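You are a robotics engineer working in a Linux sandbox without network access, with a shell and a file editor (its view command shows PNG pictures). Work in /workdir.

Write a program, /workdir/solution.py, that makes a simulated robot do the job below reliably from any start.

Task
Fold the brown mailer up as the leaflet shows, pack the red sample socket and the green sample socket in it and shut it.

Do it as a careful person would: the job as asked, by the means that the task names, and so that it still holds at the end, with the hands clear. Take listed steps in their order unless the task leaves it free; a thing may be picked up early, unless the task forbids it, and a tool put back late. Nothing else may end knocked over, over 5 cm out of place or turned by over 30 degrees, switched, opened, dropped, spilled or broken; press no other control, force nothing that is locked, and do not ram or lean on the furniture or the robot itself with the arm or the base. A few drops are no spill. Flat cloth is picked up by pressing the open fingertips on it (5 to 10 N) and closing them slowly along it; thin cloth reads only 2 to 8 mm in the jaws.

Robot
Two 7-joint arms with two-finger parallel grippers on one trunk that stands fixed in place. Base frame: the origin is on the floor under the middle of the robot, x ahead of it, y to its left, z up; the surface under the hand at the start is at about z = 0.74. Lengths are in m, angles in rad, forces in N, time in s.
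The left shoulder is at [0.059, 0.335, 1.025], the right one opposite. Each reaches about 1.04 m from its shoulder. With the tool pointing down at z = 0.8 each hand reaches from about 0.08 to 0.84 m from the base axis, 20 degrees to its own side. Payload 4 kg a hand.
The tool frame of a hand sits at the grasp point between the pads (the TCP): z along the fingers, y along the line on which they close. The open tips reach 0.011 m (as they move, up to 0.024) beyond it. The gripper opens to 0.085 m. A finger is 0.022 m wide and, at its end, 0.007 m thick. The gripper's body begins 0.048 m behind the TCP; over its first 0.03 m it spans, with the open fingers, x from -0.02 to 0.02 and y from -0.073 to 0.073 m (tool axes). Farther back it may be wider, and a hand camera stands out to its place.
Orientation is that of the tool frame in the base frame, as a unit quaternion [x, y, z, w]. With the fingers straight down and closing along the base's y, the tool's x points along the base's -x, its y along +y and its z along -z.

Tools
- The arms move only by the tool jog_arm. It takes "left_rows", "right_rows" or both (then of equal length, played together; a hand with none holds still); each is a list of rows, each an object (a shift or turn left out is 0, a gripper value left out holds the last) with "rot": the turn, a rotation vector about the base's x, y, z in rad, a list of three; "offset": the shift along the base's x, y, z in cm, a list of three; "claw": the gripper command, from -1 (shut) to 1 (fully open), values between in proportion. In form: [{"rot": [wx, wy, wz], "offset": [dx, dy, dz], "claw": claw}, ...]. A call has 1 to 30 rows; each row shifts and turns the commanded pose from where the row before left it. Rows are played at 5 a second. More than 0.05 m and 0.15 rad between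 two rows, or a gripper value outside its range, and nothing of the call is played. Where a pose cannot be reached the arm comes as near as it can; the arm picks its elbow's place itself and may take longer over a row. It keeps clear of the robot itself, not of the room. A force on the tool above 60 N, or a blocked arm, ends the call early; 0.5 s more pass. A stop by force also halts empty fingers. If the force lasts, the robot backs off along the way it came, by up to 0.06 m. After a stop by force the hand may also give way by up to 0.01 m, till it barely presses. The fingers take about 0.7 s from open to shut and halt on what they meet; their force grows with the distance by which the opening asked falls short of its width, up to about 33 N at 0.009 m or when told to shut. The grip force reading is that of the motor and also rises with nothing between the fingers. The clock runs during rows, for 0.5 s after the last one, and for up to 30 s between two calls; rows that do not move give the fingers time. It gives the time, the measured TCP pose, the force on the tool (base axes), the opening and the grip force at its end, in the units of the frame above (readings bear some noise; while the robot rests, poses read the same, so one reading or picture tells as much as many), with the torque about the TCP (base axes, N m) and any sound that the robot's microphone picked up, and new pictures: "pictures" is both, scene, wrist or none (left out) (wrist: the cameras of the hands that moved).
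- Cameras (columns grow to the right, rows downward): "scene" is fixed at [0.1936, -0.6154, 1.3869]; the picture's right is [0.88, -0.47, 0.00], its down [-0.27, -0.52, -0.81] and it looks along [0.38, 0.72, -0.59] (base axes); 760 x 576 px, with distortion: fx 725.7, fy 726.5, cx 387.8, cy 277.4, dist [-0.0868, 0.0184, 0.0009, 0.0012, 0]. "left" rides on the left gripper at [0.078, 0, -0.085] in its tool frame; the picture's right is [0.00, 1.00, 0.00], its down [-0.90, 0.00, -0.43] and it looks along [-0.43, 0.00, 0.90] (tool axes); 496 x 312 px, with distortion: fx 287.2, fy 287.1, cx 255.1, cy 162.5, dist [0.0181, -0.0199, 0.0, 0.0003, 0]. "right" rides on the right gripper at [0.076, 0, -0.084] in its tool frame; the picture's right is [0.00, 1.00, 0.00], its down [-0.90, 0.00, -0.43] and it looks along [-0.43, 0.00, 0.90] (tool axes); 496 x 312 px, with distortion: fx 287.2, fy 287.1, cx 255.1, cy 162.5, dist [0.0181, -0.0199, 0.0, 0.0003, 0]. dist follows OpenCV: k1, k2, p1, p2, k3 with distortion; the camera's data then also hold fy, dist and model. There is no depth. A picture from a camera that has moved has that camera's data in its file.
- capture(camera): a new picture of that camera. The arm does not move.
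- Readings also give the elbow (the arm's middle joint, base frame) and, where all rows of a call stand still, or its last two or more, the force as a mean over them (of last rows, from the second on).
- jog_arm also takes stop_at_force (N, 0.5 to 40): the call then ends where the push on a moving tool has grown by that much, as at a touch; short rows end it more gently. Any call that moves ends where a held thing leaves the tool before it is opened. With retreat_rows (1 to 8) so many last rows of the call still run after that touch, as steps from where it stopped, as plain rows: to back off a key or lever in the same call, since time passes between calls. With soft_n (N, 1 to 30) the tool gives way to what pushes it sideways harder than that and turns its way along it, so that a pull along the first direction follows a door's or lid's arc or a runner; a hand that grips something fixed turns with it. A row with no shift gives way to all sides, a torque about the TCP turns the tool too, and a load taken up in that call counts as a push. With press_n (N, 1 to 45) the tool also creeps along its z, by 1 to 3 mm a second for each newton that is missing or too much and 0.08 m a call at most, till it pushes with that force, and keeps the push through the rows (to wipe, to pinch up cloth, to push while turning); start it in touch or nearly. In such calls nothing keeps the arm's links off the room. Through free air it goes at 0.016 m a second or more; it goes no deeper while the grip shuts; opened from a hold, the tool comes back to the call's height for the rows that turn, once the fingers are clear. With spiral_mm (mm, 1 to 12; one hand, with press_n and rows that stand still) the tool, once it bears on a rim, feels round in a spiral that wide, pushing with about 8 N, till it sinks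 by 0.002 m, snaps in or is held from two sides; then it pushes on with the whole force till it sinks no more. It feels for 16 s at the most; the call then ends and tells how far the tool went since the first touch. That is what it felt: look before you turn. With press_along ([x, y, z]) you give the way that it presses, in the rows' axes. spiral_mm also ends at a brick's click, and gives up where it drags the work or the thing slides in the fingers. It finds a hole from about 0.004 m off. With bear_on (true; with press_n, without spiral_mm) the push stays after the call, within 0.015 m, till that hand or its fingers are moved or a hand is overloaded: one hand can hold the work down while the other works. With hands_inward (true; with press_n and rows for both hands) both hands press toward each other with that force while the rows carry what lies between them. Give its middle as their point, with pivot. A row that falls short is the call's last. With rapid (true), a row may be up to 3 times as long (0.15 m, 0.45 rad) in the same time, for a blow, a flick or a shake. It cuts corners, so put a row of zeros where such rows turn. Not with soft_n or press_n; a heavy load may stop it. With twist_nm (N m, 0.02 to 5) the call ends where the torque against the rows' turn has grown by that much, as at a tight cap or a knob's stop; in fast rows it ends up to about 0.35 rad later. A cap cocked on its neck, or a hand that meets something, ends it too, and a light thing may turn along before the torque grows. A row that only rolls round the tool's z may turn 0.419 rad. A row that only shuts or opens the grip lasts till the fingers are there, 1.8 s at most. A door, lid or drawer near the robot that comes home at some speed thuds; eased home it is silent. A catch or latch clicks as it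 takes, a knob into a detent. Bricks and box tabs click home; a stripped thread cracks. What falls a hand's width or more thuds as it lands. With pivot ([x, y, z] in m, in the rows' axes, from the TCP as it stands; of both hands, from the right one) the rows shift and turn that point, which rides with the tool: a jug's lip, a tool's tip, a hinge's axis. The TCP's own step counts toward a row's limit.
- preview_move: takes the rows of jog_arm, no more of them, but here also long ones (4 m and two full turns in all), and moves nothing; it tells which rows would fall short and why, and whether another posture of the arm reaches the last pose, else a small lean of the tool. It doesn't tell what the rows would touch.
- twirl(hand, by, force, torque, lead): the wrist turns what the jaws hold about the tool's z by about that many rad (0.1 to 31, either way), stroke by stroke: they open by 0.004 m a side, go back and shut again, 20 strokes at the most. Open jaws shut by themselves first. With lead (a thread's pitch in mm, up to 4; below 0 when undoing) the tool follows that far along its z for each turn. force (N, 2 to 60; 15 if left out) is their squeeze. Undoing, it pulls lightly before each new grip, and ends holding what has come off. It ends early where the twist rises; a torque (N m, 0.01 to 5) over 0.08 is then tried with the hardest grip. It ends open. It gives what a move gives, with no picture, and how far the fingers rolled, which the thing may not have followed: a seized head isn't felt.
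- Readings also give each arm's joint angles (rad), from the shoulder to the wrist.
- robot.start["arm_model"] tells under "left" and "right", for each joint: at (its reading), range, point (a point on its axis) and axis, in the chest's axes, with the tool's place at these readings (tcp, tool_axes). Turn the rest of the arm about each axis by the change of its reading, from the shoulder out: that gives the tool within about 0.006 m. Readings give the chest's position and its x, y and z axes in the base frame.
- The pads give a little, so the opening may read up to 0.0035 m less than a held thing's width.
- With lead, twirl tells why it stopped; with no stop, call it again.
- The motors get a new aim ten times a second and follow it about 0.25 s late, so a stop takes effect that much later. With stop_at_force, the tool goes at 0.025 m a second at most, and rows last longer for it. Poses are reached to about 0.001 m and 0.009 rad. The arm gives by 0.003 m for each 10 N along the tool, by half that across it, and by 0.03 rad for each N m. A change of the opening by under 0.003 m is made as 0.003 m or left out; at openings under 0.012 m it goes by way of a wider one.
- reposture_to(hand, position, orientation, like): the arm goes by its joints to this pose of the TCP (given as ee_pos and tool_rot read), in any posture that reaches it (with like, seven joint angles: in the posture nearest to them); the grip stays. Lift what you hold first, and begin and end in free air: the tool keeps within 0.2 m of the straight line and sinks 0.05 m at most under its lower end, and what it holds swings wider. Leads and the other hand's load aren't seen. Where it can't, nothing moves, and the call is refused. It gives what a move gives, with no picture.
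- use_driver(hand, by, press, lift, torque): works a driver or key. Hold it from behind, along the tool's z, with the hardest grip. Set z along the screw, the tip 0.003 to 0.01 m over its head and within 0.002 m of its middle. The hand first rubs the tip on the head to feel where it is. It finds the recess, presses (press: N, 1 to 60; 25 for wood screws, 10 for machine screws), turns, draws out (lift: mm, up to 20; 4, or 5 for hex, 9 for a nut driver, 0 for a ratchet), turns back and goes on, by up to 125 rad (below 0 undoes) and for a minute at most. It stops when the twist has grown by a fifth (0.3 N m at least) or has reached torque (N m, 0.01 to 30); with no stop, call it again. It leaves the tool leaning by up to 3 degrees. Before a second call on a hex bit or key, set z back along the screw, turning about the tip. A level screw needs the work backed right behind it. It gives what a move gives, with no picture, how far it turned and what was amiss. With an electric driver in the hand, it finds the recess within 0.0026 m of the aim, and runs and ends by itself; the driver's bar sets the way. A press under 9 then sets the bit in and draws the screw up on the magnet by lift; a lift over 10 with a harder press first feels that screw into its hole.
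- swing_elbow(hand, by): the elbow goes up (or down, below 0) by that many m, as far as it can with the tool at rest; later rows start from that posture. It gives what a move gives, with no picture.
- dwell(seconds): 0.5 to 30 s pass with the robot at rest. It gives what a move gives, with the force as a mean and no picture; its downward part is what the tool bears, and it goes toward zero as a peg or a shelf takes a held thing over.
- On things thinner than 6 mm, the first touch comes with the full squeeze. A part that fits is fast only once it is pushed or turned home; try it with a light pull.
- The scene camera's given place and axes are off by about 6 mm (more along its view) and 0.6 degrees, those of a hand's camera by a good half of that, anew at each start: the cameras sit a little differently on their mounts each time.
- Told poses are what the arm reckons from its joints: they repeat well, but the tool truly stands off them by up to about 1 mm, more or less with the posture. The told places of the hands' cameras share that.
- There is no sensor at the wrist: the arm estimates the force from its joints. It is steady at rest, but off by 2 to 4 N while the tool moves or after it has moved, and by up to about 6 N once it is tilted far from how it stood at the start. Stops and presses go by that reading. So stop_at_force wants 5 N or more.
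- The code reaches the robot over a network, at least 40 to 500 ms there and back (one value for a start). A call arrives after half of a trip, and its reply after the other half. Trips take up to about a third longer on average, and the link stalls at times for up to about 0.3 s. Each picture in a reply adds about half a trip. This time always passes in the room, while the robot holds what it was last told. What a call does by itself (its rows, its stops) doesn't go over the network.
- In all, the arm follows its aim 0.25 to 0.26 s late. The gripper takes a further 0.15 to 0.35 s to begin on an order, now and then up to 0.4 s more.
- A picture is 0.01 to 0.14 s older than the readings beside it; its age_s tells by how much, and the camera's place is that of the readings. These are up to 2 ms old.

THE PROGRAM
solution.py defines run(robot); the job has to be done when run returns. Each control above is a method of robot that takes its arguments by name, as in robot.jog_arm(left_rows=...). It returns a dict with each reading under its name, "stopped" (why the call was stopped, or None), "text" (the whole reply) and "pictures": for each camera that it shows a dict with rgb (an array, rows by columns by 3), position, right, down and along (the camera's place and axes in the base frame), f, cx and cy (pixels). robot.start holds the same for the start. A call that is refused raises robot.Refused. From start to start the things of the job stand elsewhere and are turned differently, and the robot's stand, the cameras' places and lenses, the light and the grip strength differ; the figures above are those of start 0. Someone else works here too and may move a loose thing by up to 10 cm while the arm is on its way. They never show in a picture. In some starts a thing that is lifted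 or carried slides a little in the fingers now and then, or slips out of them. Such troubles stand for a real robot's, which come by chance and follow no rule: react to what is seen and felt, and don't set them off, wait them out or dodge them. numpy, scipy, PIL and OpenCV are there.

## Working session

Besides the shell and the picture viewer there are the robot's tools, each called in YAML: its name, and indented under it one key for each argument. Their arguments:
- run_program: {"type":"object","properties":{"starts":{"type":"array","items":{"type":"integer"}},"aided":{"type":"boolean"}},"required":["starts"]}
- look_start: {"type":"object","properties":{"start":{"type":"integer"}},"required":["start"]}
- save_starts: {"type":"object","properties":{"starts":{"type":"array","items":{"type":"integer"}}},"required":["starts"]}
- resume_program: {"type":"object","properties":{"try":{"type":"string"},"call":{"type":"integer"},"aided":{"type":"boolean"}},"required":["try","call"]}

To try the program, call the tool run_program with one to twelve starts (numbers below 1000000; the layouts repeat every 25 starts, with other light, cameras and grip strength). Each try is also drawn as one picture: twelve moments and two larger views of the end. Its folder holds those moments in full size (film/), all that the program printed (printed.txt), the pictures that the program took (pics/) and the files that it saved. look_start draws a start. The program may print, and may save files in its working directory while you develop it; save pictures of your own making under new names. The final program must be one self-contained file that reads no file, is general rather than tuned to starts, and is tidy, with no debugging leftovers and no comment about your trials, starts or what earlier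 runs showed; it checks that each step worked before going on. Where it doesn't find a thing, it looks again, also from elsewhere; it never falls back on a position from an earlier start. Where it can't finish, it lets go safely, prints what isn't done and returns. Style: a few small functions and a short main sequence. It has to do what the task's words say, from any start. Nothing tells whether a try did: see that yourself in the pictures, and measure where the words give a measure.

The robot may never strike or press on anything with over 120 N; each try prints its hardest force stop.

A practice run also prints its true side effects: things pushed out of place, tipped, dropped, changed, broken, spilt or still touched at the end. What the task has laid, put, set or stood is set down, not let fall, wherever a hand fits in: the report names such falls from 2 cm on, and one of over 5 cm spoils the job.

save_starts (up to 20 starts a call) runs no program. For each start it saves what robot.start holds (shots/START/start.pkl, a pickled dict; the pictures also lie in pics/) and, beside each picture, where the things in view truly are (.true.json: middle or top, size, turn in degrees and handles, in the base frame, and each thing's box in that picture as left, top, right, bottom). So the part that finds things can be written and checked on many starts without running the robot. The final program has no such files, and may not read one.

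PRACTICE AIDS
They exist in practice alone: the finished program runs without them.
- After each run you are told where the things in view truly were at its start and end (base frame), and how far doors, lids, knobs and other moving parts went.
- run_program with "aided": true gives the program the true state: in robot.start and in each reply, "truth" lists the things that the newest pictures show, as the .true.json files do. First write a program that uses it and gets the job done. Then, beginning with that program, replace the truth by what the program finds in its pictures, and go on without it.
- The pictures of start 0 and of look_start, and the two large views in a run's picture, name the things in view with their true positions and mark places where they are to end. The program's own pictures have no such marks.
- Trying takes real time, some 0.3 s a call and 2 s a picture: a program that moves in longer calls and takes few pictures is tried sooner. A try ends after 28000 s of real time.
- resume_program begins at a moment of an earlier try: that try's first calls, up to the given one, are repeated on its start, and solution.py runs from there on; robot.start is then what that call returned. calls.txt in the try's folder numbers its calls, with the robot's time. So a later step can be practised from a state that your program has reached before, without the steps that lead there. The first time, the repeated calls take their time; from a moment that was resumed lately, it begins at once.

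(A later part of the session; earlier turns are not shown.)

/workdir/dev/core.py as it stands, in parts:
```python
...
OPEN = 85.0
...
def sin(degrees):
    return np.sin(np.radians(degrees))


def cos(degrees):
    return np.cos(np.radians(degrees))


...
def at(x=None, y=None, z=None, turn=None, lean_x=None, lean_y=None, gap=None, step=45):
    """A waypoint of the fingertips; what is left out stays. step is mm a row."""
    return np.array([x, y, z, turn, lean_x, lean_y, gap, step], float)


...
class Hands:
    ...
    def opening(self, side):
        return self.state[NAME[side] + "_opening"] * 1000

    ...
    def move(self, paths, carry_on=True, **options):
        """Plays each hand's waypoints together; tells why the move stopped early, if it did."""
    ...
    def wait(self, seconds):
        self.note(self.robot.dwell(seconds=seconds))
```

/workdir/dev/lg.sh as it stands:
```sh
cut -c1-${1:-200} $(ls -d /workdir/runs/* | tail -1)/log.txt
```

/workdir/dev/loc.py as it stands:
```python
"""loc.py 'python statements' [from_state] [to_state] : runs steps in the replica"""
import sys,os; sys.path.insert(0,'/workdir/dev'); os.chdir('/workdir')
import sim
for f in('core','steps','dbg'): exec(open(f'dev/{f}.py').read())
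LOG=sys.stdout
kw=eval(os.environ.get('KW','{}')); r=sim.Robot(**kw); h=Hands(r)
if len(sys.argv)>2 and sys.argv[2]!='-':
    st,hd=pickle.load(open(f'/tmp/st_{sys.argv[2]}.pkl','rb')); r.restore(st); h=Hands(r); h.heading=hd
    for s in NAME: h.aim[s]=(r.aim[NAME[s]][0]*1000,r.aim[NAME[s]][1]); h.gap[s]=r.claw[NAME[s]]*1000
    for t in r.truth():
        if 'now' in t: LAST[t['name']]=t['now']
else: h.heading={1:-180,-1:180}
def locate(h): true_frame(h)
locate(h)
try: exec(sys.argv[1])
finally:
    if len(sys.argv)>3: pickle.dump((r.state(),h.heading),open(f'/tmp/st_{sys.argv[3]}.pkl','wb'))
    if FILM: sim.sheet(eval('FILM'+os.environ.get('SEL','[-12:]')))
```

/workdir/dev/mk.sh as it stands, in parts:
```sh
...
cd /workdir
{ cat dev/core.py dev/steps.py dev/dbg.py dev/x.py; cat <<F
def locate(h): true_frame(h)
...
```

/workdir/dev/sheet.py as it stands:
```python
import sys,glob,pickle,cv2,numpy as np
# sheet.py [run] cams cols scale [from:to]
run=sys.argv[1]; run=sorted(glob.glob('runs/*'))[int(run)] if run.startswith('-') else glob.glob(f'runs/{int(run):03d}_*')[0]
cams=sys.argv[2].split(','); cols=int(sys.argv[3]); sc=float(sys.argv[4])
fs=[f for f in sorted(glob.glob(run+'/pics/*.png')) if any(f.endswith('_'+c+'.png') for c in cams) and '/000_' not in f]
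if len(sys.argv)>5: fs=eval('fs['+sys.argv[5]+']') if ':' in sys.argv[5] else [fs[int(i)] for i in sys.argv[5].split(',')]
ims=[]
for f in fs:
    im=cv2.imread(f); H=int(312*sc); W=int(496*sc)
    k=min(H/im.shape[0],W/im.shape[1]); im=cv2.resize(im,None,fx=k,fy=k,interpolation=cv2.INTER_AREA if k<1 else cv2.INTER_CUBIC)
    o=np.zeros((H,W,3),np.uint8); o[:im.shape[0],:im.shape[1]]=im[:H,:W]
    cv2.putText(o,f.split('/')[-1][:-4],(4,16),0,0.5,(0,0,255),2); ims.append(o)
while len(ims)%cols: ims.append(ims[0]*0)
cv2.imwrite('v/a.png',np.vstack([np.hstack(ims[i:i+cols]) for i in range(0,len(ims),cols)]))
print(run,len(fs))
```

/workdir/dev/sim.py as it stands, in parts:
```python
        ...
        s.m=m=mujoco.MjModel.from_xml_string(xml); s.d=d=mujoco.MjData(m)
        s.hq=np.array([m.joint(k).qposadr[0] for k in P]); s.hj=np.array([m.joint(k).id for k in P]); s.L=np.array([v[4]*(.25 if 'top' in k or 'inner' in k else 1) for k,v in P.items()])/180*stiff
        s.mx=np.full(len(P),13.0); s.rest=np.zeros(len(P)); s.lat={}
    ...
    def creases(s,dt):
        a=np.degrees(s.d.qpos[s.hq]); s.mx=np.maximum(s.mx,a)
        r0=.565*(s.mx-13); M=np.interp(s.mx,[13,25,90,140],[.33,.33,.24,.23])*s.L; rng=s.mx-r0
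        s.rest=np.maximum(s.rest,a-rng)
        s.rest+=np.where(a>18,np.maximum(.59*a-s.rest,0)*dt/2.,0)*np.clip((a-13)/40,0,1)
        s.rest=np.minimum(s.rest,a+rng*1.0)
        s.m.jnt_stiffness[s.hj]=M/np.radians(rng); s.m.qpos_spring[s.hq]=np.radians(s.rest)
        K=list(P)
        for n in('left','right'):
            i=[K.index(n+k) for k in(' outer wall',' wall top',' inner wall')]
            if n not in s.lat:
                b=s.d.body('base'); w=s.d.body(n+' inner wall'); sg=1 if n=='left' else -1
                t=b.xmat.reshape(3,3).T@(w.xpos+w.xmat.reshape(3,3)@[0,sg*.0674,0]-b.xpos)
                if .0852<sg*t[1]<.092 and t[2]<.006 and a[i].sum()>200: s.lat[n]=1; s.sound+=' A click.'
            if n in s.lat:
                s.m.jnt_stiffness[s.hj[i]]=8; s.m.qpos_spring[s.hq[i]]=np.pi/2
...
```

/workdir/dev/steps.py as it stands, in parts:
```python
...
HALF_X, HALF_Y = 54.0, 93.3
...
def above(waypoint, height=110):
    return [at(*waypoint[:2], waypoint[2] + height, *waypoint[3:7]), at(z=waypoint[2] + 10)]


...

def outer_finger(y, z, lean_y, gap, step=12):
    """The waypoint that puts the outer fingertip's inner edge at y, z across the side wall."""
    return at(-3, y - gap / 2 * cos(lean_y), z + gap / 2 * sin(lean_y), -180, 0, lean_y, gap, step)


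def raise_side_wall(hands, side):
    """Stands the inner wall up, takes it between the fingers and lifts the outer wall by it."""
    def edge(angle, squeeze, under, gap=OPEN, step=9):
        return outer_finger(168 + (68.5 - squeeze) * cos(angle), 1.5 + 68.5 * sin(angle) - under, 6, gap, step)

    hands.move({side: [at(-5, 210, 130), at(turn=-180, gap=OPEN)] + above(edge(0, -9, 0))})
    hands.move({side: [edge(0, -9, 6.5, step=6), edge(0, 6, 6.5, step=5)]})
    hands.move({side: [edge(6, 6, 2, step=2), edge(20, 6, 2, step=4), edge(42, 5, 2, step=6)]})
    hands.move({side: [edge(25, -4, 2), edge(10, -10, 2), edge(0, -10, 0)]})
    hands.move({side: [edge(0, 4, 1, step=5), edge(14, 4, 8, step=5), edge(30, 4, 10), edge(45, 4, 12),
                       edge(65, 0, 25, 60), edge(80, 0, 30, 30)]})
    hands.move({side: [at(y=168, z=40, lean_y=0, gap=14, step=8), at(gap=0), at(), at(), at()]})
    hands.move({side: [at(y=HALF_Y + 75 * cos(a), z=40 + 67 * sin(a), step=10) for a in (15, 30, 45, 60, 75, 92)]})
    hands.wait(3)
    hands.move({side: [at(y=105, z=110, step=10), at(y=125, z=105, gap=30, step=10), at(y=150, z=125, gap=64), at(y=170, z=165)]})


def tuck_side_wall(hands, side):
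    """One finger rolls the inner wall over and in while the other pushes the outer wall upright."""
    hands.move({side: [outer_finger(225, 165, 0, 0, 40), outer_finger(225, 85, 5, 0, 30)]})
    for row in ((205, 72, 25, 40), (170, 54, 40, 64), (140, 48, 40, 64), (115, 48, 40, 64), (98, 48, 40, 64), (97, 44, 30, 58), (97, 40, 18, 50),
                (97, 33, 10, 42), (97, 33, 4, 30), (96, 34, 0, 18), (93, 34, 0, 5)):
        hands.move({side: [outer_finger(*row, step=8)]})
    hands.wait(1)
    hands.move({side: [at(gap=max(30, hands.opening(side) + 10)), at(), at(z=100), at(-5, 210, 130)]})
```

resume_program:
  try: "022_start0"
  call: 51
  aided: true

```text
start 0: the program ran to its end; ended at 278 s after 62 calls; force stops 2, the hardest at 60 N; side effects: none; picture: runs/025_start0/film.png
truly, at the start (base frame, m): brown mailer middle [0.39, 0.028, 0.741], turned -89.0 degrees; red sample socket middle [0.523, 0.255, 0.768], turned -69.0 degrees; brown mailer inside top [0.394, 0.028, 0.743], turned -89.0 degrees; green sample socket middle [0.615, -0.22, 0.768], turned -145.0 degrees; socket lid middle [0.526, 0.257, 0.794], turned to -0.0 degrees (shut 0.0, open 115.0); brown mailer left back ear middle [0.475, 0.143, 0.741], turned to 0.0 degrees (shut 90.0, open 0.0); brown mailer left inner wall middle [0.387, 0.231, 0.741], turned to 0.0 degrees (shut 90.0, open 0.0); brown mailer left wall top middle [0.387, 0.193, 0.741], turned to 0.0 degrees (shut 90.0, open 0.0); brown mailer left lid wing middle [0.564, 0.138, 0.741], turned to 0.0 degrees (shut 90.0, open 0.0); brown mailer left outer wall middle [0.388, 0.156, 0.741], turned to -0.0 degrees (shut 90.0, open 0.0); yellow plug middle [0.444, 0.392, 0.746], turned 90.0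 degrees; brown mailer right wall top middle [0.393, -0.138, 0.741], turned to 0.0 degrees (shut 90.0, open 0.0); brown mailer right inner wall middle [0.393, -0.175, 0.741], turned to 0.0 degrees (shut 90.0, open 0.0); brown mailer right outer wall middle [0.392, -0.1, 0.741], turned to -0.0 degrees (shut 90.0, open 0.0); brown mailer right back ear middle [0.479, -0.085, 0.741], turned to 0.0 degrees (shut 90.0, open 0.0); green plug middle [0.392, 0.392, 0.746], turned 90.0 degrees
truly, at the end (base frame, m): brown mailer middle [0.396, 0.027, 0.741], turned -89.0 degrees; red sample socket middle [0.523, 0.255, 0.768], turned -69.0 degrees; green sample socket middle [0.615, -0.22, 0.768], turned -145.0 degrees; brown mailer right wall top middle [0.398, -0.11, 0.799], turned to 18.9 degrees (shut 90.0, open 0.0); brown mailer right inner wall middle [0.398, -0.084, 0.823], turned to 71.7 degrees (shut 90.0, open 0.0); brown mailer left wall top middle [0.394, 0.167, 0.797], turned to 19.3 degrees (shut 90.0, open 0.0); brown mailer left inner wall middle [0.394, 0.141, 0.822], turned to 72.3 degrees (shut 90.0, open 0.0); brown mailer right lid wing middle [0.481, -0.079, 0.859], turned to 0.1 degrees (shut 90.0, open 0.0); brown mailer left lid wing middle [0.477, 0.136, 0.859], turned to 1.2 degrees (shut 90.0, open 0.0); brown mailer right outer wall middle [0.398, -0.088, 0.769], turned to 52.0 degrees (shut 90.0, open 0.0); brown mailer right front ear middle [0.359, -0.066, 0.779], turned to 84.7 degrees (shut 90.0, open 0.0); brown mailer left outer wall middle [0.394, 0.143, 0.768], turned to 49.3 degrees (shut 90.0, open 0.0); socket lid middle [0.526, 0.257, 0.794], turned to -0.0 degrees (shut 0.0, open 115.0); brown mailer left front ear middle [0.356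, 0.118, 0.779], turned to 85.0 degrees (shut 90.0, open 0.0); brown mailer left back ear middle [0.434, 0.12, 0.78], turned to 84.7 degrees (shut 90.0, open 0.0); green plug middle [0.392, 0.392, 0.746], turned 90.0 degrees
truly, parts that move: socket lid turns from 0 (shut) to 115 (open) degrees: -0 at the start, -0 to -0 on the way, -0 at the end; brown mailer left back ear turns from 90 (shut) to 0 (open) degrees: 0 at the start, 0 to 102.9 on the way, 84.7 at the end; brown mailer left inner wall turns from 90 (shut) to 0 (open) degrees: 0 at the start, 0 to 126.2 on the way, 72.3 at the end; brown mailer left wall top turns from 90 (shut) to 0 (open) degrees: 0 at the start, -1.9 to 42.2 on the way, 19.3 at the end; brown mailer left lid wing turns from 90 (shut) to 0 (open) degrees: 0 at the start, 0 to 1.3 on the way, 1.2 at the end; brown mailer left outer wall turns from 90 (shut) to 0 (open) degrees: -0 at the start, -0 to 93.5 on the way, 49.3 at the end; brown mailer right wall top turns from 90 (shut) to 0 (open) degrees: 0 at the start, -2.1 to 40.4 on the way, 18.9 at the end; brown mailer right inner wall turns from 90 (shut) to 0 (open) degrees: 0 at the start, -0.2 to 127.6 on the way, 71.7 at the end
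```

```bash
cd /workdir; dev/lg.sh 260; python3 dev/sheet.py -1 scene,left,right 3 0.9 1:
```

```text
#2 floor t=159 r(-6,210,130) F(2,-1,-0) j46,-109 M(0,0,1|0,0) Lbe=85 Lfe=85 Rbe=85 Rfe=85 
#3 floor t=162 r(-4,38,4) F(-5,3,29) j23,-110 M(0,0,1|0,0) back=76 front=78 lid=2 
#4 _side_wa t=165 l(-3,205,16) F(-1,-0,-0) j35,106 M(0,0,1|0,0) 
#5 _side_wa t=167 l(-2,194,4) F(0,6,11) j34,101 M(0,0,1|0,0) 
#6 _side_wa t=171 l(-2,177,50) F(2,5,2) j40,107 M(0,0,1|1,0) Linner=26 Lwalltop=15 
#7 _side_wa t=173 l(-4,205,6) F(0,0,-0) j34,103 M(0,0,1|1,0) Linner=8 Lwalltop=0 
#8 _side_wa t=176 l(-3,166,40) F(-0,1,0) j41,106 M(0,0,1|1,0) Linner=50 Louter=10 Lwalltop=14 
#9 _side_wa t=178 l(-3,168,40) F(-0,-2,0) j45,103 o3.2 M(0,0,1|1,0) Linner=64 
#10 _side_wa t=181 l(-2,94,106) F(2,2,-7) j57,103 o3.2 M(0,2,4|1,2) Lbe=89 Lfe=89 Linner=0 Louter=90 Lwalltop=-2 Router=2 
#11 wait t=185 M(0,2,4|1,2) 
#12 _side_wa t=186 l(-3,111,107) F(-1,0,0) j56,105 o30.0 M(1,-2,1|1,0) Lbe=85 Lfe=85 Linner=20 Louter=65 Lwalltop=4 Router=0 stopped in row 5 (right hand): the force on the tool passed its limit at 60 N (the readings are from after the stop); the commanded pos
#14 side_wal t=188 l(-3,225,85) F(0,-2,-0) j48,120 M(1,-2,1|1,0) Louter=47 
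#15 side_wal t=191 l(-4,186,79) F(0,1,0) j37,130 M(1,-2,1|1,0) 
#16 side_wal t=192 l(-4,144,74) F(-0,1,2) j29,134 M(1,-2,1|1,0) Louter=71 
#17 side_wal t=194 l(-4,114,68) F(-1,1,0) j23,129 M(1,-2,1|1,0) Lbe=90 Lfe=90 Louter=90 
#18 side_wal t=195 l(-4,90,69) F(1,2,3) j19,126 M(2,-14,1|1,0) Lbe=98 Lfe=100 Linner=34 Louter=92 Lwalltop=9 
#19 side_wal t=196 l(-4,73,68) F(-1,1,2) j16,123 M(2,-23,1|2,0) Lbe=103 Lfe=105 Linner=40 Lwalltop=12 
#20 side_wal t=198 l(-4,71,59) F(-0,1,4) j19,116 M(2,-25,1|2,0) Lbe=95 Lfe=96 Linner=79 Lwalltop=19 
#21 side_wal t=199 l(-4,72,48) F(-1,-2,2) j26,108 M(2,-23,1|1,0) Lbe=89 Lfe=89 Linner=122 Louter=89 Lwalltop=15 
#22 side_wal t=201 l(-4,76,37) F(-2,-2,4) j33,104 M(1,-14,1|1,0) Linner=126 Lwalltop=22 
#23 side_wal t=202 l(-3,82,34) F(-1,-0,4) j40,102 M(0,2,1|0,0) 
#24 side_wal t=203 l(-4,87,34) F(-2,1,2) j44,101 o23.5 M(0,4,1|0,0) Lwalltop=32 
#25 side_wal t=205 l(-4,89,34) F(-1,-2,1) j44,102 o19.1 M(0,4,1|0,0) Linner=124 Lwalltop=39 
#26 wait t=206 M(0,4,1|0,0) Lwalltop=42 
#27 side_wal t=210 l(-6,209,129) F(-0,-1,-1) j53,126 M(0,10,1|0,0) Lbe=85 Lfe=85 Linner=73 Lwalltop=20 
#30 loor_go t=212 r(-5,210,130) F(-0,0,-2) j41,-90 M(0,10,1|0,0) Louter=51 
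#32 floor t=221 l(-6,209,129) F(-1,-1,0) j44,-105 M(0,10,1|0,0) 
#33 floor t=224 l(-4,39,4) F(-6,4,30) j19,-108 M(0,10,1|0,0) 
#36 _side_wa t=233 r(-4,203,16) F(1,-2,1) j34,103 M(0,0,1|0,0) 
#37 _side_wa t=235 r(-3,194,3) F(1,9,13) j34,100 M(0,0,1|0,0) 
#38 _side_wa t=238 r(-3,176,50) F(2,6,4) j41,105 M(0,0,1|0,0) Rinner=28 Rwalltop=14 
#39 _side_wa t=241 r(-3,204,5) F(0,0,1) j32,102 M(0,0,1|0,0) Rinner=10 Rwalltop=0 
#40 _side_wa t=244 r(-3,164,40) F(1,0,-0) j41,105 M(0,0,1|0,0) Rinner=51 Router=11 Rwalltop=14 
#41 _side_wa t=246 r(-3,168,40) F(1,1,0) j46,103 o3.2 M(0,0,1|0,0) Rinner=64 
#42 _side_wa t=249 r(-2,91,106) F(3,3,-8) j59,103 o3.2 M(1,-2,5|0,2) Rbe=90 Rfe=90 Rinner=0 Router=90 Rwalltop=-2 
#43 wait t=253 M(1,-2,5|0,2) 
#44 _side_wa t=254 r(-2,110,107) F(1,-1,-0) j58,105 o30.4 M(1,-1,1|0,0) Rbe=85 Rfe=85 Rinner=18 Router=68 Rwalltop=2 stopped in row 5 (left hand): the force on the tool passed its limit at 60 N (the readings are from after the stop); the commanded pose is now 
#45 side_wal t=256 r(-4,225,84) F(1,-1,1) j46,118 M(1,-1,1|0,0) 
#46 side_wal t=258 r(-3,187,80) F(1,0,-0) j32,127 M(1,-1,1|0,0) Router=49 
#47 side_wal t=259 r(-4,146,75) F(-0,1,0) j21,131 M(1,-1,1|0,0) Rinner=20 Router=71 
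#48 side_wal t=261 r(-3,116,68) F(-1,2,1) j16,127 M(1,-1,1|0,0) Rbe=90 Rfe=90 Router=90 Rwalltop=5 
#49 side_wal t=262 r(-4,91,69) F(0,3,1) j13,124 M(1,-1,1|0,0) Rbe=105 Rfe=107 Rinner=43 Router=94 Rwalltop=13 
#50 side_wal t=263 r(-4,74,69) F(1,2,1) j11,122 M(1,-1,1|0,0) Rinner=53 Rwalltop=15 
#51 side_wal t=264 r(-3,73,59) F(-0,1,2) j16,116 M(1,-0,1|0,0) Rbe=98 Rfe=99 Rinner=78 
#52 side_wal t=265 r(-3,74,48) F(1,-1,2) j27,110 M(1,-0,1|0,0) Rbe=90 Rfe=90 Rinner=103 Router=90 
#53 side_wal t=267 r(-3,77,36) F(-1,-1,1) j34,106 M(2,-1,1|0,0) Rinner=124 Rwalltop=12 
#54 side_wal t=268 r(-4,83,34) F(1,-2,2) j41,104 M(1,-4,1|0,0) Rinner=128 Rwalltop=19 
#55 side_wal t=269 r(-3,89,34) F(1,1,2) j46,103 o24.4 M(2,-6,1|0,0) Rinner=125 Rwalltop=31 
#56 side_wal t=270 r(-3,91,34) F(2,-2,4) j46,103 o19.9 M(2,-6,1|0,0) Rwalltop=38 
#57 wait t=272 M(2,-6,1|0,0) Rwalltop=40 
#58 side_wal t=275 r(-6,211,130) F(1,-1,1) j53,124 M(2,-10,1|0,0) Louter=49 Rfe=85 Rinner=72 Rwalltop=19 
#59 loor_go t=277 l(-5,209,130) F(1,-1,0) j42,-81 M(2,-10,1|0,0) Rbe=85 Router=52 
runs/025_start0 7
```

View /workdir/v/a.png

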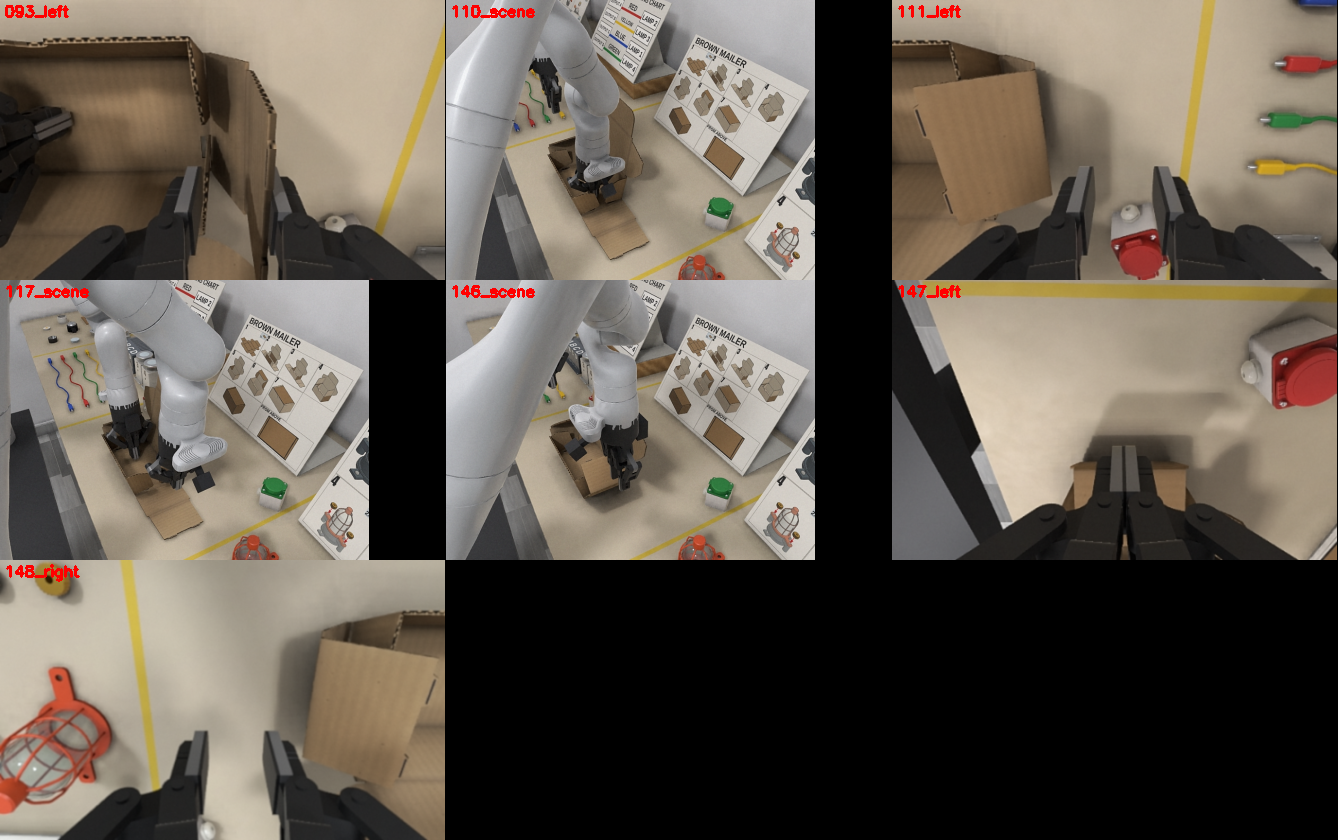

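```bash
cd /workdir
sed -i "s/v\[4\]\*(.25 if 'top' in k or 'inner' in k else 1)/v[4]/; s/friction=\"0.7\" priority/friction=\"0.9\" priority/" dev/sim.py
sed -i "s/if .0852<sg\*t\[1\]<.092 and t\[2\]<.006 and a\[i\].sum()>200/if .0852<sg*t[1]<.092 and t[2]<.0035 and a[i].sum()>200/" dev/sim.py
python3 - <<'E'
s=open('dev/steps.py').read()
s=s.replace('''def outer_finger(y, z, lean_y, gap, step=12):''','''def outer_finger(y, z, lean_y, gap, step=12, x=-3, lean_x=0):''').replace("return at(-3, y - gap / 2 * cos(lean_y), z + gap / 2 * sin(lean_y), -180, 0, lean_y, gap, step)","return at(x, y - gap / 2 * cos(lean_y), z + gap / 2 * sin(lean_y), -180, lean_x, lean_y, gap, step)")
s=s.replace("z=40 + 67 * sin(a), step=10) for a in (15, 30, 45, 60, 75, 92)","z=40 + 59 * sin(a), step=10) for a in (15, 30, 45, 60, 75, 88)")
i=s.index('def tuck_side_wall')
s=s[:i]+'''def tuck_side_wall(hands, side):
    """One finger rolls the inner wall over and in while the other pushes the outer wall upright."""
    def fork(y, z, lean_y, gap, step=12):
        return outer_finger(y, z, lean_y, gap, step, -25, 20)

    hands.move({side: [outer_finger(225, 165, 0, 0, 40), outer_finger(225, 85, 5, 0, 30)]})
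    for row in ((190, 85, 25, 40), (155, 80, 40, 64), (129, 77, 40, 64), (107, 62, 40, 64), (98, 48, 40, 64), (97, 44, 30, 58), (97, 40, 18, 50),
                (97, 33, 10, 42), (97, 33, 2, 30), (97, 20, 0, 30), (97, 14, 0, 30), (97, 8, 0, 30), (97, 3, 0, 30), (97, 0, 0, 30), (97, 8, 0, 30), (96, 8, 0, 18), (93, 8, 0, 5), (93, 4, 0, 5)):
        hands.move({side: [fork(*row, step=8)]})
    hands.wait(1)
    hands.move({side: [at(gap=max(30, hands.opening(side) + 10)), at(), at(z=100), at(-5, 210, 130, lean_x=0)]})
'''
open('dev/steps.py','w').write(s)
E
python3 dev/loc.py "VIEW[0]=(130,15,.6,(0,.08,.07)); hold_floor(h,-1); raise_side_wall(h,1); tuck_side_wall(h,1)" e2 s1 | cut -c1-260
```

```text
#2 floor t=9 r(-5,210,130) F(0,-0,0) M(0,-0,1|-0,0)  
#3 floor t=12 r(-3,40,5) F(-0,3,41) M(0,0,1|-0,0)  
#5 _side_wa t=20 l(-3,203,16) F(0,0,0) M(0,0,1|-0,0)  
#6 _side_wa t=22 l(-3,195,4) F(-0,11,12) o87.0 M(0,0,1|-0,0)  
#7 _side_wa t=26 l(-3,177,51) F(-0,7,3) M(0,-0,1|0,0) Linner=30 Lwalltop=11  
#8 _side_wa t=28 l(-3,204,6) F(0,0,0) M(0,-0,1|0,0) Linner=10 Lwalltop=-0  
#9 _side_wa t=31 l(-3,166,41) F(0,3,2) M(0,-0,1|0,0) Linner=68 Lwalltop=9  
#10 _side_wa t=33 l(-3,169,40) F(-0,0,1) o3.0 M(0,-0,1|-0,0) Linner=82  
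#11 _side_wa t=36 l(-3,104,107) F(9,11,24) o11.1 M(0,-0,1|-0,0) Linner=38 Louter=70 Lwalltop=-0  
#12 wait t=39 M(0,-1,1|-0,0) Lfe=87 Linner=27 Louter=77 Lwalltop=-3  L.knuckle~Linner:7
#13 _side_wa t=41 l(-3,170,165) F(0,0,0) M(0,-0,1|-0,0) Lfe=83 Linner=44 Louter=42 Lwalltop=-0  L.knuckle~Linner:6
#14 side_wal t=43 l(-3,225,85) F(0,0,0) M(0,-0,1|-0,0)  
#15 side_wal t=45 l(-25,172,93) F(-0,0,0) M(0,-0,1|-0,0) Linner=46 Louter=46  
#16 side_wal t=47 l(-25,131,101) F(0,0,0) M(0,-0,1|-0,0) Linner=58 Louter=60 Lwalltop=3  L.bplate>Linner:1N
#17 side_wal t=48 l(-25,105,98) F(1,1,1) M(0,-0,1|-0,0) Linner=67 Louter=65 Lwalltop=5  
#18 side_wal t=49 l(-26,82,84) F(0,1,1) M(-0,-0,1|0,0) Lbe=87 Lfe=87 Linner=70 Louter=80  
#19 side_wal t=50 l(-26,74,70) F(2,1,3) M(-0,-0,1|0,0) Linner=77 Louter=86 Lwalltop=7  L.box~Llidwing:5
#20 side_wal t=51 l(-26,72,60) F(-2,0,3) M(-0,-0,1|0,0) Lbe=90 Lfe=90 Linner=91 Louter=90  L.box~Llidwing:2
#21 side_wal t=52 l(-25,73,49) F(2,-0,3) M(-0,-0,1|0,0) Linner=112  L.box~Llidwing:0
#22 side_wal t=53 l(-25,76,38) F(-2,-2,2) M(-0,-0,1|0,0) Linner=129  L.box~Llidwing:-0 L.box~lid:4
#23 side_wal t=54 l(-25,79,35) F(2,-5,2) M(-0,-0,1|0,0) Linner=136 Lwalltop=15  L.box~lid:3 L.box~Llidwing:0 L.wrist~tuckflap:-0 L.link~Louter:5 L.link~Ltop:5 L.link~Linner:6 L.knuckle~Louter:4 L~R:21 L.knuckle~Ltop:4 L.knuckle~Linner:7 bcoupler/box
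#24 side_wal t=55 l(-26,80,21) F(-2,-4,0) M(-0,-0,1|0,0) Linner=132 Lwalltop=26 lid=-1  L.wrist>tuckflap:0N L.box~lid:3 L.box~Llidwing:1 L.link~Louter:1 L.link~Ltop:1 L.link~Linner:3 L.knuckle~Louter:4 L.knuckle~Ltop:4 L~R:18 L.wrist~lid:7 L.knuckle~Linner:7 L
#25 side_wal t=56 l(-26,80,16) F(2,2,6) M(-0,-0,1|0,0)  L.wrist>tuckflap:0N L.palm>Ltop:5N L.alink>Louter:4N L.palm~Linner:0 L.wrist~lid:6 L.wrist~Llidwing:7 L.box~lid:3 L.box~Llidwing:2 L.link~Lfrontear:6 L.link~Lbackear:6 L.link~Ltop:0 L.link~Linner:2 L.knuc
#26 side_wal t=56 l(-26,80,15) F(-3,-5,20) M(-0,-0,1|0,0) Linner=130 Lwalltop=30  L.palm>Ltop:20N L.alink>Louter:1N L.palm~Louter:6 L.palm~Linner:0 L.wrist~lid:7 L.wrist~tuckflap:-0 L.wrist~Llidwing:8 L.box~lid:4 L.box~Llidwing:2 L.link~Lfrontear:6 L.link~Lbac
#27 side_wal t=57 l(-26,81,14) F(-6,-3,34) M(-0,-0,1|0,0)  L.alink>Louter:2N L.palm>Ltop:33N L.palm>Linner:1N L.palm~Louter:6 L.wrist~lid:7 L.wrist~tuckflap:-0 L.box~lid:4 L.box~Llidwing:3 L.link~Lfrontear:6 L.link~Lbackear:6 L.link~Ltop:0 L.link~Linner:3 L.kn
#28 side_wal t=58 l(-26,81,14) F(18,-3,37) M(-0,-0,1|0,0) Linner=126 Lwalltop=34 lid=1  L.alink>Louter:4N L.palm>Ltop:42N L.palm>Linner:1N L.palm~Louter:6 L.wrist~lid:8 L.wrist~tuckflap:-0 L.box~lid:5 L.box~Llidwing:3 L.link~Lfrontear:6 L.link~Lbackear:6 L.lin
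#29 side_wal t=59 l(-27,81,15) F(-2,-3,20) M(-0,0,1|0,0)  L.palm>Ltop:36N L.palm~Louter:6 L.palm~Linner:0 L.wrist~lid:7 L.wrist~tuckflap:-0 L.box~lid:5 L.box~Llidwing:3 L.link~Lfrontear:6 L.link~Lbackear:6 L.link~Ltop:0 L.knuckle~Lfrontear:6 L.knuckle~Louter:3
#30 side_wal t=60 l(-27,85,14) F(-4,-2,16) M(-0,0,1|0,0) Lwalltop=45  L.palm>Ltop:16N L.palm~Louter:6 L.palm~Linner:0 L.wrist~lid:7 L.wrist~tuckflap:-0 L.box~lid:4 L.box~Llidwing:2 L.link~Lfrontear:5 L.link~Lbackear:6 L.link~Louter:0 L.link~Ltop:1 L.knuckle~Lo
#31 side_wal t=60 l(-27,90,13) F(2,4,14) o9.0 M(-0,0,1|0,0) Linner=122 Lwalltop=58  L.palm>Ltop:18N L.wrist~lid:5 L.wrist~tuckflap:-0 L.wrist~Llidwing:5 L.box~lid:3 L.box~Llidwing:0 L.link~Lfrontear:5 L.link~Lbackear:6 L.link~Louter:1 L.link~Ltop:2 L.link~Linn
#32 side_wal t=61 l(-27,90,13) F(-3,-1,23) o9.1 M(-0,0,1|0,0) Linner=119 Lwalltop=61  L.palm>Ltop:15N L.palm~Louter:5 L.wrist~lid:5 L.wrist~tuckflap:-0 L.wrist~Llidwing:5 L.box~lid:3 L.box~Llidwing:0 L.link~Lfrontear:6 L.link~Lbackear:7 L.link~Louter:3 L.link~
#33 wait t=62 M(-0,0,1|0,0) Linner=117 Lwalltop=63  L.palm>Ltop:17N L.palm~Louter:4 L.palm~Linner:1 L.wrist~lid:6 L.wrist~tuckflap:-0 L.wrist~Llidwing:6 L.box~lid:3 L.box~Llidwing:1 L.link~Lfrontear:6 L.link~Lbackear:7 L.link~Louter:3 L.link~Ltop:4 L.knuckle~L
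#34 side_wal t=64 l(-5,210,130) F(0,0,0) M(-0,0,1|0,0) Lbe=85 Lfe=83 Linner=77 Louter=53 Lwalltop=36  L.palm>Ltop:22N L.palm~Louter:3 L.palm~Linner:1 L.wrist~lid:5 L.wrist~tuckflap:-0 L.wrist~Llidwing:5 L.box~lid:2 L.box~Llidwing:0 L.link~Lfrontear:6 L.link~Lb
```

```bash
cd /workdir; cp dev/steps.py dev/steps_v1.py; python3 - <<'E'
s=open('dev/steps.py').read()
i=s.index('def outer_finger')
s=s[:i]+'''def finger(which, y, z, lean_y, gap, step=12):
    """The waypoint that puts the gripping edge of the outer (1) or inner (-1) fingertip at y, z across the side wall."""
    return at(-3, y - which * gap / 2 * cos(lean_y), z + which * gap / 2 * sin(lean_y), -180, 0, lean_y, gap, step)


def raise_side_wall(hands, side):
    """Drags the side flap up by its cut edge and lets it spring back to a slant."""
    def edge(angle, squeeze, under, step=14):
        lean_y = np.interp(angle, [30, 90], [6, 25])
        return finger(1, HALF_Y + (143 - squeeze) * cos(angle), 1.5 + (143 - squeeze) * sin(angle) - under, lean_y, OPEN, step)

    hands.move({side: [at(-5, 210, 130), at(turn=-180, gap=OPEN)] + above(edge(0, -9, 0))})
    hands.move({side: [edge(0, -9, 6.5, step=6), edge(0, 6, 6.5, step=5)]})
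    for r in ((3, 6, 2, 2), (10, 6, 2, 4), (20, 6, 3, 7), (35, 6, 5), (50, 4, 10), (65, 0, 16), (78, 0, 20), (92, 0, 20)):
        hands.move({side: [edge(*r)]})
    hands.wait(2)
    hands.move({side: [edge(70, 0, 18), edge(55, -5, 15), edge(45, -20, 5), at(y=190, z=165)]})


def tuck_side_wall(hands, side):
    """One finger rolls the inner wall over and in while the other keeps the outer wall upright."""
    hands.move({side: [finger(-1, 220, 165, 30, 10, 40), finger(-1, 215, 85, 30, 10, 30), finger(-1, 150, 82, 45, 20, 20)]})
    for row in ((100, 80, 52, 34), (90, 79, 52, 34), (83, 78, 52, 34), (77, 75, 52, 34), (73, 70, 50, 36), (70, 66, 45, 38)):
        hands.move({side: [finger(-1, *row, step=5)]})
    for row in ((97, 40, 30, 44), (97, 36, 15, 42), (97, 33, 4, 30), (96, 30, 0, 18), (93, 30, 0, 5)):
        hands.move({side: [finger(1, *row, step=8)]})
    hands.wait(1)
    hands.move({side: [at(gap=max(30, hands.opening(side) + 10)), at(), at(z=100), at(-5, 210, 130)]})
'''
open('dev/steps.py','w').write(s)
E
SEL='[-16:]' python3 dev/loc.py "VIEW[0]=(180,8,.5,(0,.11,.07)); hold_floor(h,-1); raise_side_wall(h,1); tuck_side_wall(h,1)" e2 s1 | cut -c1-200
```

```text
#2 floor t=9 r(-5,210,130) F(0,-0,0) M(0,-0,1|-0,0)  
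#3 floor t=12 r(-3,40,5) F(-0,3,41) M(0,0,1|-0,0)  
#5 _side_wa t=20 l(-3,203,16) F(0,0,0) M(0,0,1|-0,0)  
#6 _side_wa t=22 l(-3,194,4) F(-0,11,12) o87.0 M(0,0,1|-0,0)  
#7 _side_wa t=24 l(-3,194,11) F(-0,10,0) M(0,0,1|-0,0)  
#8 _side_wa t=25 l(-3,191,28) F(-0,9,1) M(0,-0,1|0,0) Linner=6 Louter=3 Lwalltop=6  
#9 _side_wa t=27 l(-3,184,50) F(-0,7,1) M(0,-0,1|0,0) Linner=11 Louter=8 Lwalltop=11  
#10 _side_wa t=28 l(-3,163,81) F(0,0,0) M(0,-0,1|-0,0) Linner=1 Louter=0 Lwalltop=3  
#11 _side_wa t=29 l(-3,141,107) F(0,0,0) M(0,-0,1|-0,0)  
#12 _side_wa t=30 l(-3,113,128) F(0,0,0) M(0,-0,1|-0,0)  
#13 _side_wa t=31 l(-3,83,137) F(0,0,0) M(0,-0,1|-0,0)  
#14 _side_wa t=32 l(-3,50,142) F(0,0,0) M(0,-0,1|-0,0)  L~R:18 bpad/box
#15 wait t=34 M(0,0,1|-0,0)  L~R:18 bpad/box
#16 _side_wa t=37 l(-3,190,165) F(0,0,0) M(0,0,1|-0,0)  L~R:18 bpad/box
#17 side_wal t=40 l(-3,157,75) F(0,0,0) M(0,0,1|-0,0)  
#18 side_wal t=43 l(-3,110,67) F(0,0,0) M(0,0,1|-0,0)  
#19 side_wal t=44 l(-3,100,66) F(0,0,0) M(0,0,1|-0,0)  
#20 side_wal t=45 l(-3,93,65) F(0,0,0) M(0,0,1|-0,0)  
#21 side_wal t=46 l(-3,87,62) F(0,0,0) M(0,0,1|-0,0)  
#22 side_wal t=47 l(-3,85,56) F(-0,0,-0) M(0,0,1|-0,0)  
#23 side_wal t=47 l(-3,83,53) F(-0,0,-0) M(0,0,1|-0,0)  
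#24 side_wal t=48 l(-3,78,51) F(-0,0,-0) M(0,0,1|-0,0)  
#25 side_wal t=49 l(-3,77,41) F(-0,0,-0) M(0,0,1|-0,0)  
#26 side_wal t=50 l(-3,82,34) F(0,0,0) M(0,0,1|-0,0)  L~R:28 bcoupler/box
#27 side_wal t=51 l(-3,87,30) F(0,0,0) M(0,0,1|-0,0)  L~R:26 bcoupler/box
#28 side_wal t=52 l(-3,91,30) F(-0,0,-0) M(0,0,1|-0,0) Lfe=88  L~R:27 bcoupler/box
#29 wait t=53 M(0,0,1|-0,0)  
#30 side_wal t=55 l(-5,210,130) F(0,0,0) M(0,0,1|-0,0) Lfe=83  L~R:28 bcoupler/box
```

```bash
cd /workdir; python3 - <<'E'
s=open('dev/steps.py').read()
i=s.index('def raise_side_wall'); j=s.index('def tuck_side_wall')
s=s[:i]+'''def raise_side_wall(hands, side):
    """Drags the side flap up by its cut edge, first its end alone, and lets it spring back to a slant."""
    def edge(hinge, angle, squeeze, under, step=14):
        reach = 236.5 - hinge - squeeze
        return finger(1, hinge + reach * cos(angle), 1.5 + reach * sin(angle) - under, np.interp(angle, [45, 90], [6, 30]), OPEN, step)

    hands.move({side: [at(-5, 210, 130), at(turn=-180, gap=OPEN)] + above(edge(168, 0, -9, 0))})
    hands.move({side: [edge(168, 0, -9, 6.5, 6), edge(168, 0, 6, 6.5, 5)]})
    hands.move({side: [edge(168, 6, 6, 2, 2), edge(168, 20, 6, 2, 4), edge(168, 42, 5, 2, 6)]})
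    hands.move({side: [edge(168, 25, -4, 2), edge(168, 10, -10, 2), edge(168, 0, -10, 0)]})
    for r in ((0, 4, 1, 5), (10, 5, 10, 5), (22, 5, 10, 8), (35, 5, 12), (50, 3, 15), (65, 0, 18), (80, 0, 20)):
        hands.move({side: [edge(HALF_Y, *r)]})
    hands.wait(2)
    hands.move({side: [edge(HALF_Y, 65, 0, 18), edge(HALF_Y, 50, -5, 15), edge(HALF_Y, 40, -20, 5), at(y=190, z=165)]})


'''+s[j:]
open('dev/steps.py','w').write(s)
E
SEL='[-16:]' python3 dev/loc.py "VIEW[0]=(180,8,.5,(0,.11,.07)); hold_floor(h,-1); raise_side_wall(h,1); tuck_side_wall(h,1)" e2 s1 | cut -c1-200 | tail -n +6
```

```text
#8 _side_wa t=27 l(-3,204,6) F(0,0,0) M(0,-0,1|0,0) Linner=9 Lwalltop=-0  
#9 _side_wa t=28 l(-3,192,5) F(-0,4,0) M(0,-0,1|0,0)  
#10 _side_wa t=30 l(-3,189,20) F(-0,4,0) M(0,-0,1|0,0) Linner=15 Lwalltop=4  
#11 _side_wa t=31 l(-3,180,48) F(0,2,-1) M(0,-0,1|0,0) Linner=19 Louter=10 Lwalltop=7  
#12 _side_wa t=32 l(-2,166,74) F(3,3,1) M(0,0,1|-0,0) Linner=27 Louter=13 Lwalltop=12  
#13 _side_wa t=33 l(-3,141,100) F(0,0,0) M(0,0,1|-0,0) Linner=10 Louter=1 Lwalltop=-0  
#14 _side_wa t=34 l(-3,113,125) F(0,0,0) M(0,0,1|-0,0)  
#15 _side_wa t=36 l(-3,80,140) F(0,0,0) M(0,0,1|-0,0)  
#16 wait t=38 M(0,0,1|-0,0)  
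#17 _side_wa t=40 l(-3,190,165) F(0,0,0) M(0,0,1|-0,0)  
#18 side_wal t=43 l(-3,157,75) F(0,0,0) M(0,0,1|-0,0)  
#19 side_wal t=46 l(-3,110,67) F(0,0,0) M(0,0,1|-0,0)  
#20 side_wal t=47 l(-3,100,66) F(0,0,0) M(0,0,1|-0,0)  
#21 side_wal t=48 l(-3,93,65) F(0,0,0) M(0,0,1|-0,0)  
#22 side_wal t=49 l(-3,87,62) F(0,0,0) M(0,0,1|-0,0)  
#23 side_wal t=50 l(-3,85,56) F(-0,0,-0) M(0,0,1|-0,0)  
#24 side_wal t=50 l(-3,83,53) F(-0,0,-0) M(0,0,1|-0,0)  
#25 side_wal t=51 l(-3,78,51) F(-0,0,-0) M(0,0,1|-0,0)  
#26 side_wal t=52 l(-3,77,41) F(-0,0,-0) M(0,0,1|-0,0)  
#27 side_wal t=53 l(-3,82,34) F(0,0,0) M(0,0,1|-0,0)  L~R:28 bcoupler/box
#28 side_wal t=54 l(-3,87,30) F(0,0,0) M(0,0,1|-0,0) Lfe=85  L~R:26 bcoupler/box
#29 side_wal t=55 l(-3,91,30) F(0,0,-0) M(0,0,1|-0,0) Lfe=88  L~R:29 bcoupler/box
#30 wait t=56 M(0,0,1|-0,0)  
#31 side_wal t=58 l(-5,210,130) F(0,0,0) M(0,0,1|-0,0) Lfe=83  L~R:28 bcoupler/box
```

```bash
cd /workdir; python3 - <<'E'
s=open('dev/steps.py').read()
i=s.index('def raise_side_wall'); j=s.index('def tuck_side_wall')
s=s[:i]+'''def raise_side_wall(hands, side):
    """Drags the side flap up by its cut edge, first its end alone, and lets it spring back to a slant."""
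    def edge(hinge, angle, squeeze, under, lean_y=6, step=14):
        reach = 236.5 - hinge - squeeze
        return finger(1, hinge + reach * cos(angle) - under * sin(lean_y), 1.5 + reach * sin(angle) - under * cos(lean_y), lean_y, OPEN, step)

    hands.move({side: [at(-5, 210, 130), at(turn=-180, gap=OPEN)] + above(edge(168, 0, -9, 0))})
    hands.move({side: [edge(168, 0, -9, 6.5, step=6), edge(168, 0, 5, 6.5, step=5)]})
    hands.move({side: [edge(168, 6, 6, 2, step=2), edge(168, 20, 6, 2, step=4), edge(168, 42, 5, 2, step=6)]})
    hands.move({side: [edge(168, 25, -4, 2), edge(168, 10, -10, 2), edge(168, 0, -10, 0)]})
    for r in ((0, 4, 1, 6, 5), (10, 5, 14, 10, 5), (22, 4, 20, 22, 8), (35, 3, 22, 35), (50, 2, 22, 40), (65, 2, 22, 40), (80, 2, 22, 40)):
        hands.move({side: [edge(HALF_Y, *r)]})
    hands.wait(2)
    hands.move({side: [edge(HALF_Y, 65, 0, 22, 40), edge(HALF_Y, 50, 0, 22, 40), edge(HALF_Y, 35, -15, 10, 35), at(y=200, z=165)]})


'''+s[j:]
open('dev/steps.py','w').write(s)
E
SEL='[-16:]' python3 dev/loc.py "VIEW[0]=(180,8,.5,(0,.11,.07)); hold_floor(h,-1); raise_side_wall(h,1); tuck_side_wall(h,1)" e2 s1 | cut -c1-200 | tail -n +6
```

```text
#8 _side_wa t=27 l(-3,204,6) F(0,0,0) M(0,-0,1|0,0) Linner=9 Lwalltop=-0  
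#9 _side_wa t=28 l(-3,192,5) F(0,4,0) M(0,-0,1|0,0)  
#10 _side_wa t=30 l(-3,189,20) F(-0,7,1) M(0,-0,1|0,0) Linner=15 Lwalltop=4  
#11 _side_wa t=31 l(-3,179,51) F(-0,6,2) M(0,-0,1|0,0) Linner=26 Louter=3 Lwalltop=10  
#12 _side_wa t=32 l(-3,162,88) F(-1,3,0) M(0,-0,1|-0,0) Linner=29 Louter=15  
#13 _side_wa t=33 l(-3,139,120) F(-1,4,1) M(0,-0,1|-0,0) Linner=26 Louter=36  
#14 _side_wa t=35 l(-3,107,140) F(-1,3,2) M(0,-0,1|-0,0) Linner=23 Louter=56 Lwalltop=7  
#15 _side_wa t=36 l(-3,72,151) F(-1,1,1) M(0,-0,1|-0,0) Lfe=86 Louter=74  
#16 wait t=38 M(0,-0,1|-0,0) Linner=21  
#17 _side_wa t=41 l(-3,200,165) F(0,0,0) M(0,-0,1|0,0) Lfe=83 Linner=13 Louter=41 Lwalltop=-0  
#18 side_wal t=43 l(-3,157,75) F(-0,1,-0) M(0,-0,1|0,0) Linner=15 Louter=57  L.bplate>Linner:0N L.knuckle~Linner:3
#19 side_wal t=46 l(-3,111,67) F(-1,2,2) M(0,-0,1|0,0) Lbe=89 Lfe=89 Louter=87 Lwalltop=2  L.bplate>Linner:1N L.knuckle~Linner:3
#20 side_wal t=47 l(-3,102,67) F(-1,5,3) M(0,-0,1|0,0) Lbe=101 Lfe=103 Linner=18 Louter=92 Lwalltop=5  
#21 side_wal t=48 l(-3,96,66) F(4,10,2) M(0,-0,1|0,0) Lbe=115 Lfe=116 Linner=21 Louter=95 Lwalltop=9  
#22 side_wal t=49 l(-3,89,64) F(5,5,6) M(0,-0,1|0,0) back=67 front=68 Linner=19 Louter=101 Lwalltop=7  
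#23 side_wal t=50 l(-3,85,61) F(-3,4,11) M(0,-0,1|0,0) back=59 front=61 Lbe=118 Lfe=120 Louter=106  
#24 side_wal t=51 l(-3,83,59) F(-4,1,13) M(0,-0,1|0,0) back=53 front=55 Lbe=122 Lfe=122 Louter=110  
#25 side_wal t=52 l(-3,77,55) F(-2,0,9) M(0,-0,1|0,0) back=45 front=46 Lbe=142 Lfe=142 Linner=15 Louter=121 Lwalltop=4  
#26 side_wal t=53 l(-3,77,43) F(3,2,5) M(0,-0,1|0,0) Lbe=160 Lfe=162 Linner=13 Louter=132 Lwalltop=0  
#27 side_wal t=54 l(-3,83,36) F(-2,1,7) M(0,-0,1|0,0) Lfe=164  L~R:30 bcoupler/box
#28 side_wal t=54 l(-3,89,32) F(-2,4,6) M(0,-0,1|0,0) Lbe=153 Lfe=155 Louter=127  L.bplate>Louter:6N L~R:28 bcoupler/box
#29 side_wal t=55 l(-3,93,32) F(3,5,4) M(0,-0,1|0,0) back=49 front=51 Lbe=134 Lfe=135 Louter=115  L.bplate>Louter:5N L.bknuckle>Linner:2N L.knuckle~Ltop:1 L.coupler~Linner:3 L.knuckle~Louter:7 L.drive
#30 wait t=56 M(0,-0,1|0,0)  L.bplate>Louter:2N L.bknuckle>Linner:2N L.knuckle~Louter:7 L.knuckle~Ltop:1 L.driver~Linner:7 L.coupler~Ltop:7 L.coupler~Linner:3
#31 side_wal t=58 l(-5,210,130) F(0,0,0) M(0,-0,1|0,0) back=79 front=81 Lbe=91 Lfe=92 Louter=73  L.bplate>Louter:6N L.bplate>Linner:1N L.knuckle~Louter:7 L.knuckle~Ltop:1 L.coupler~Ltop:8 L.coupler~Li
```

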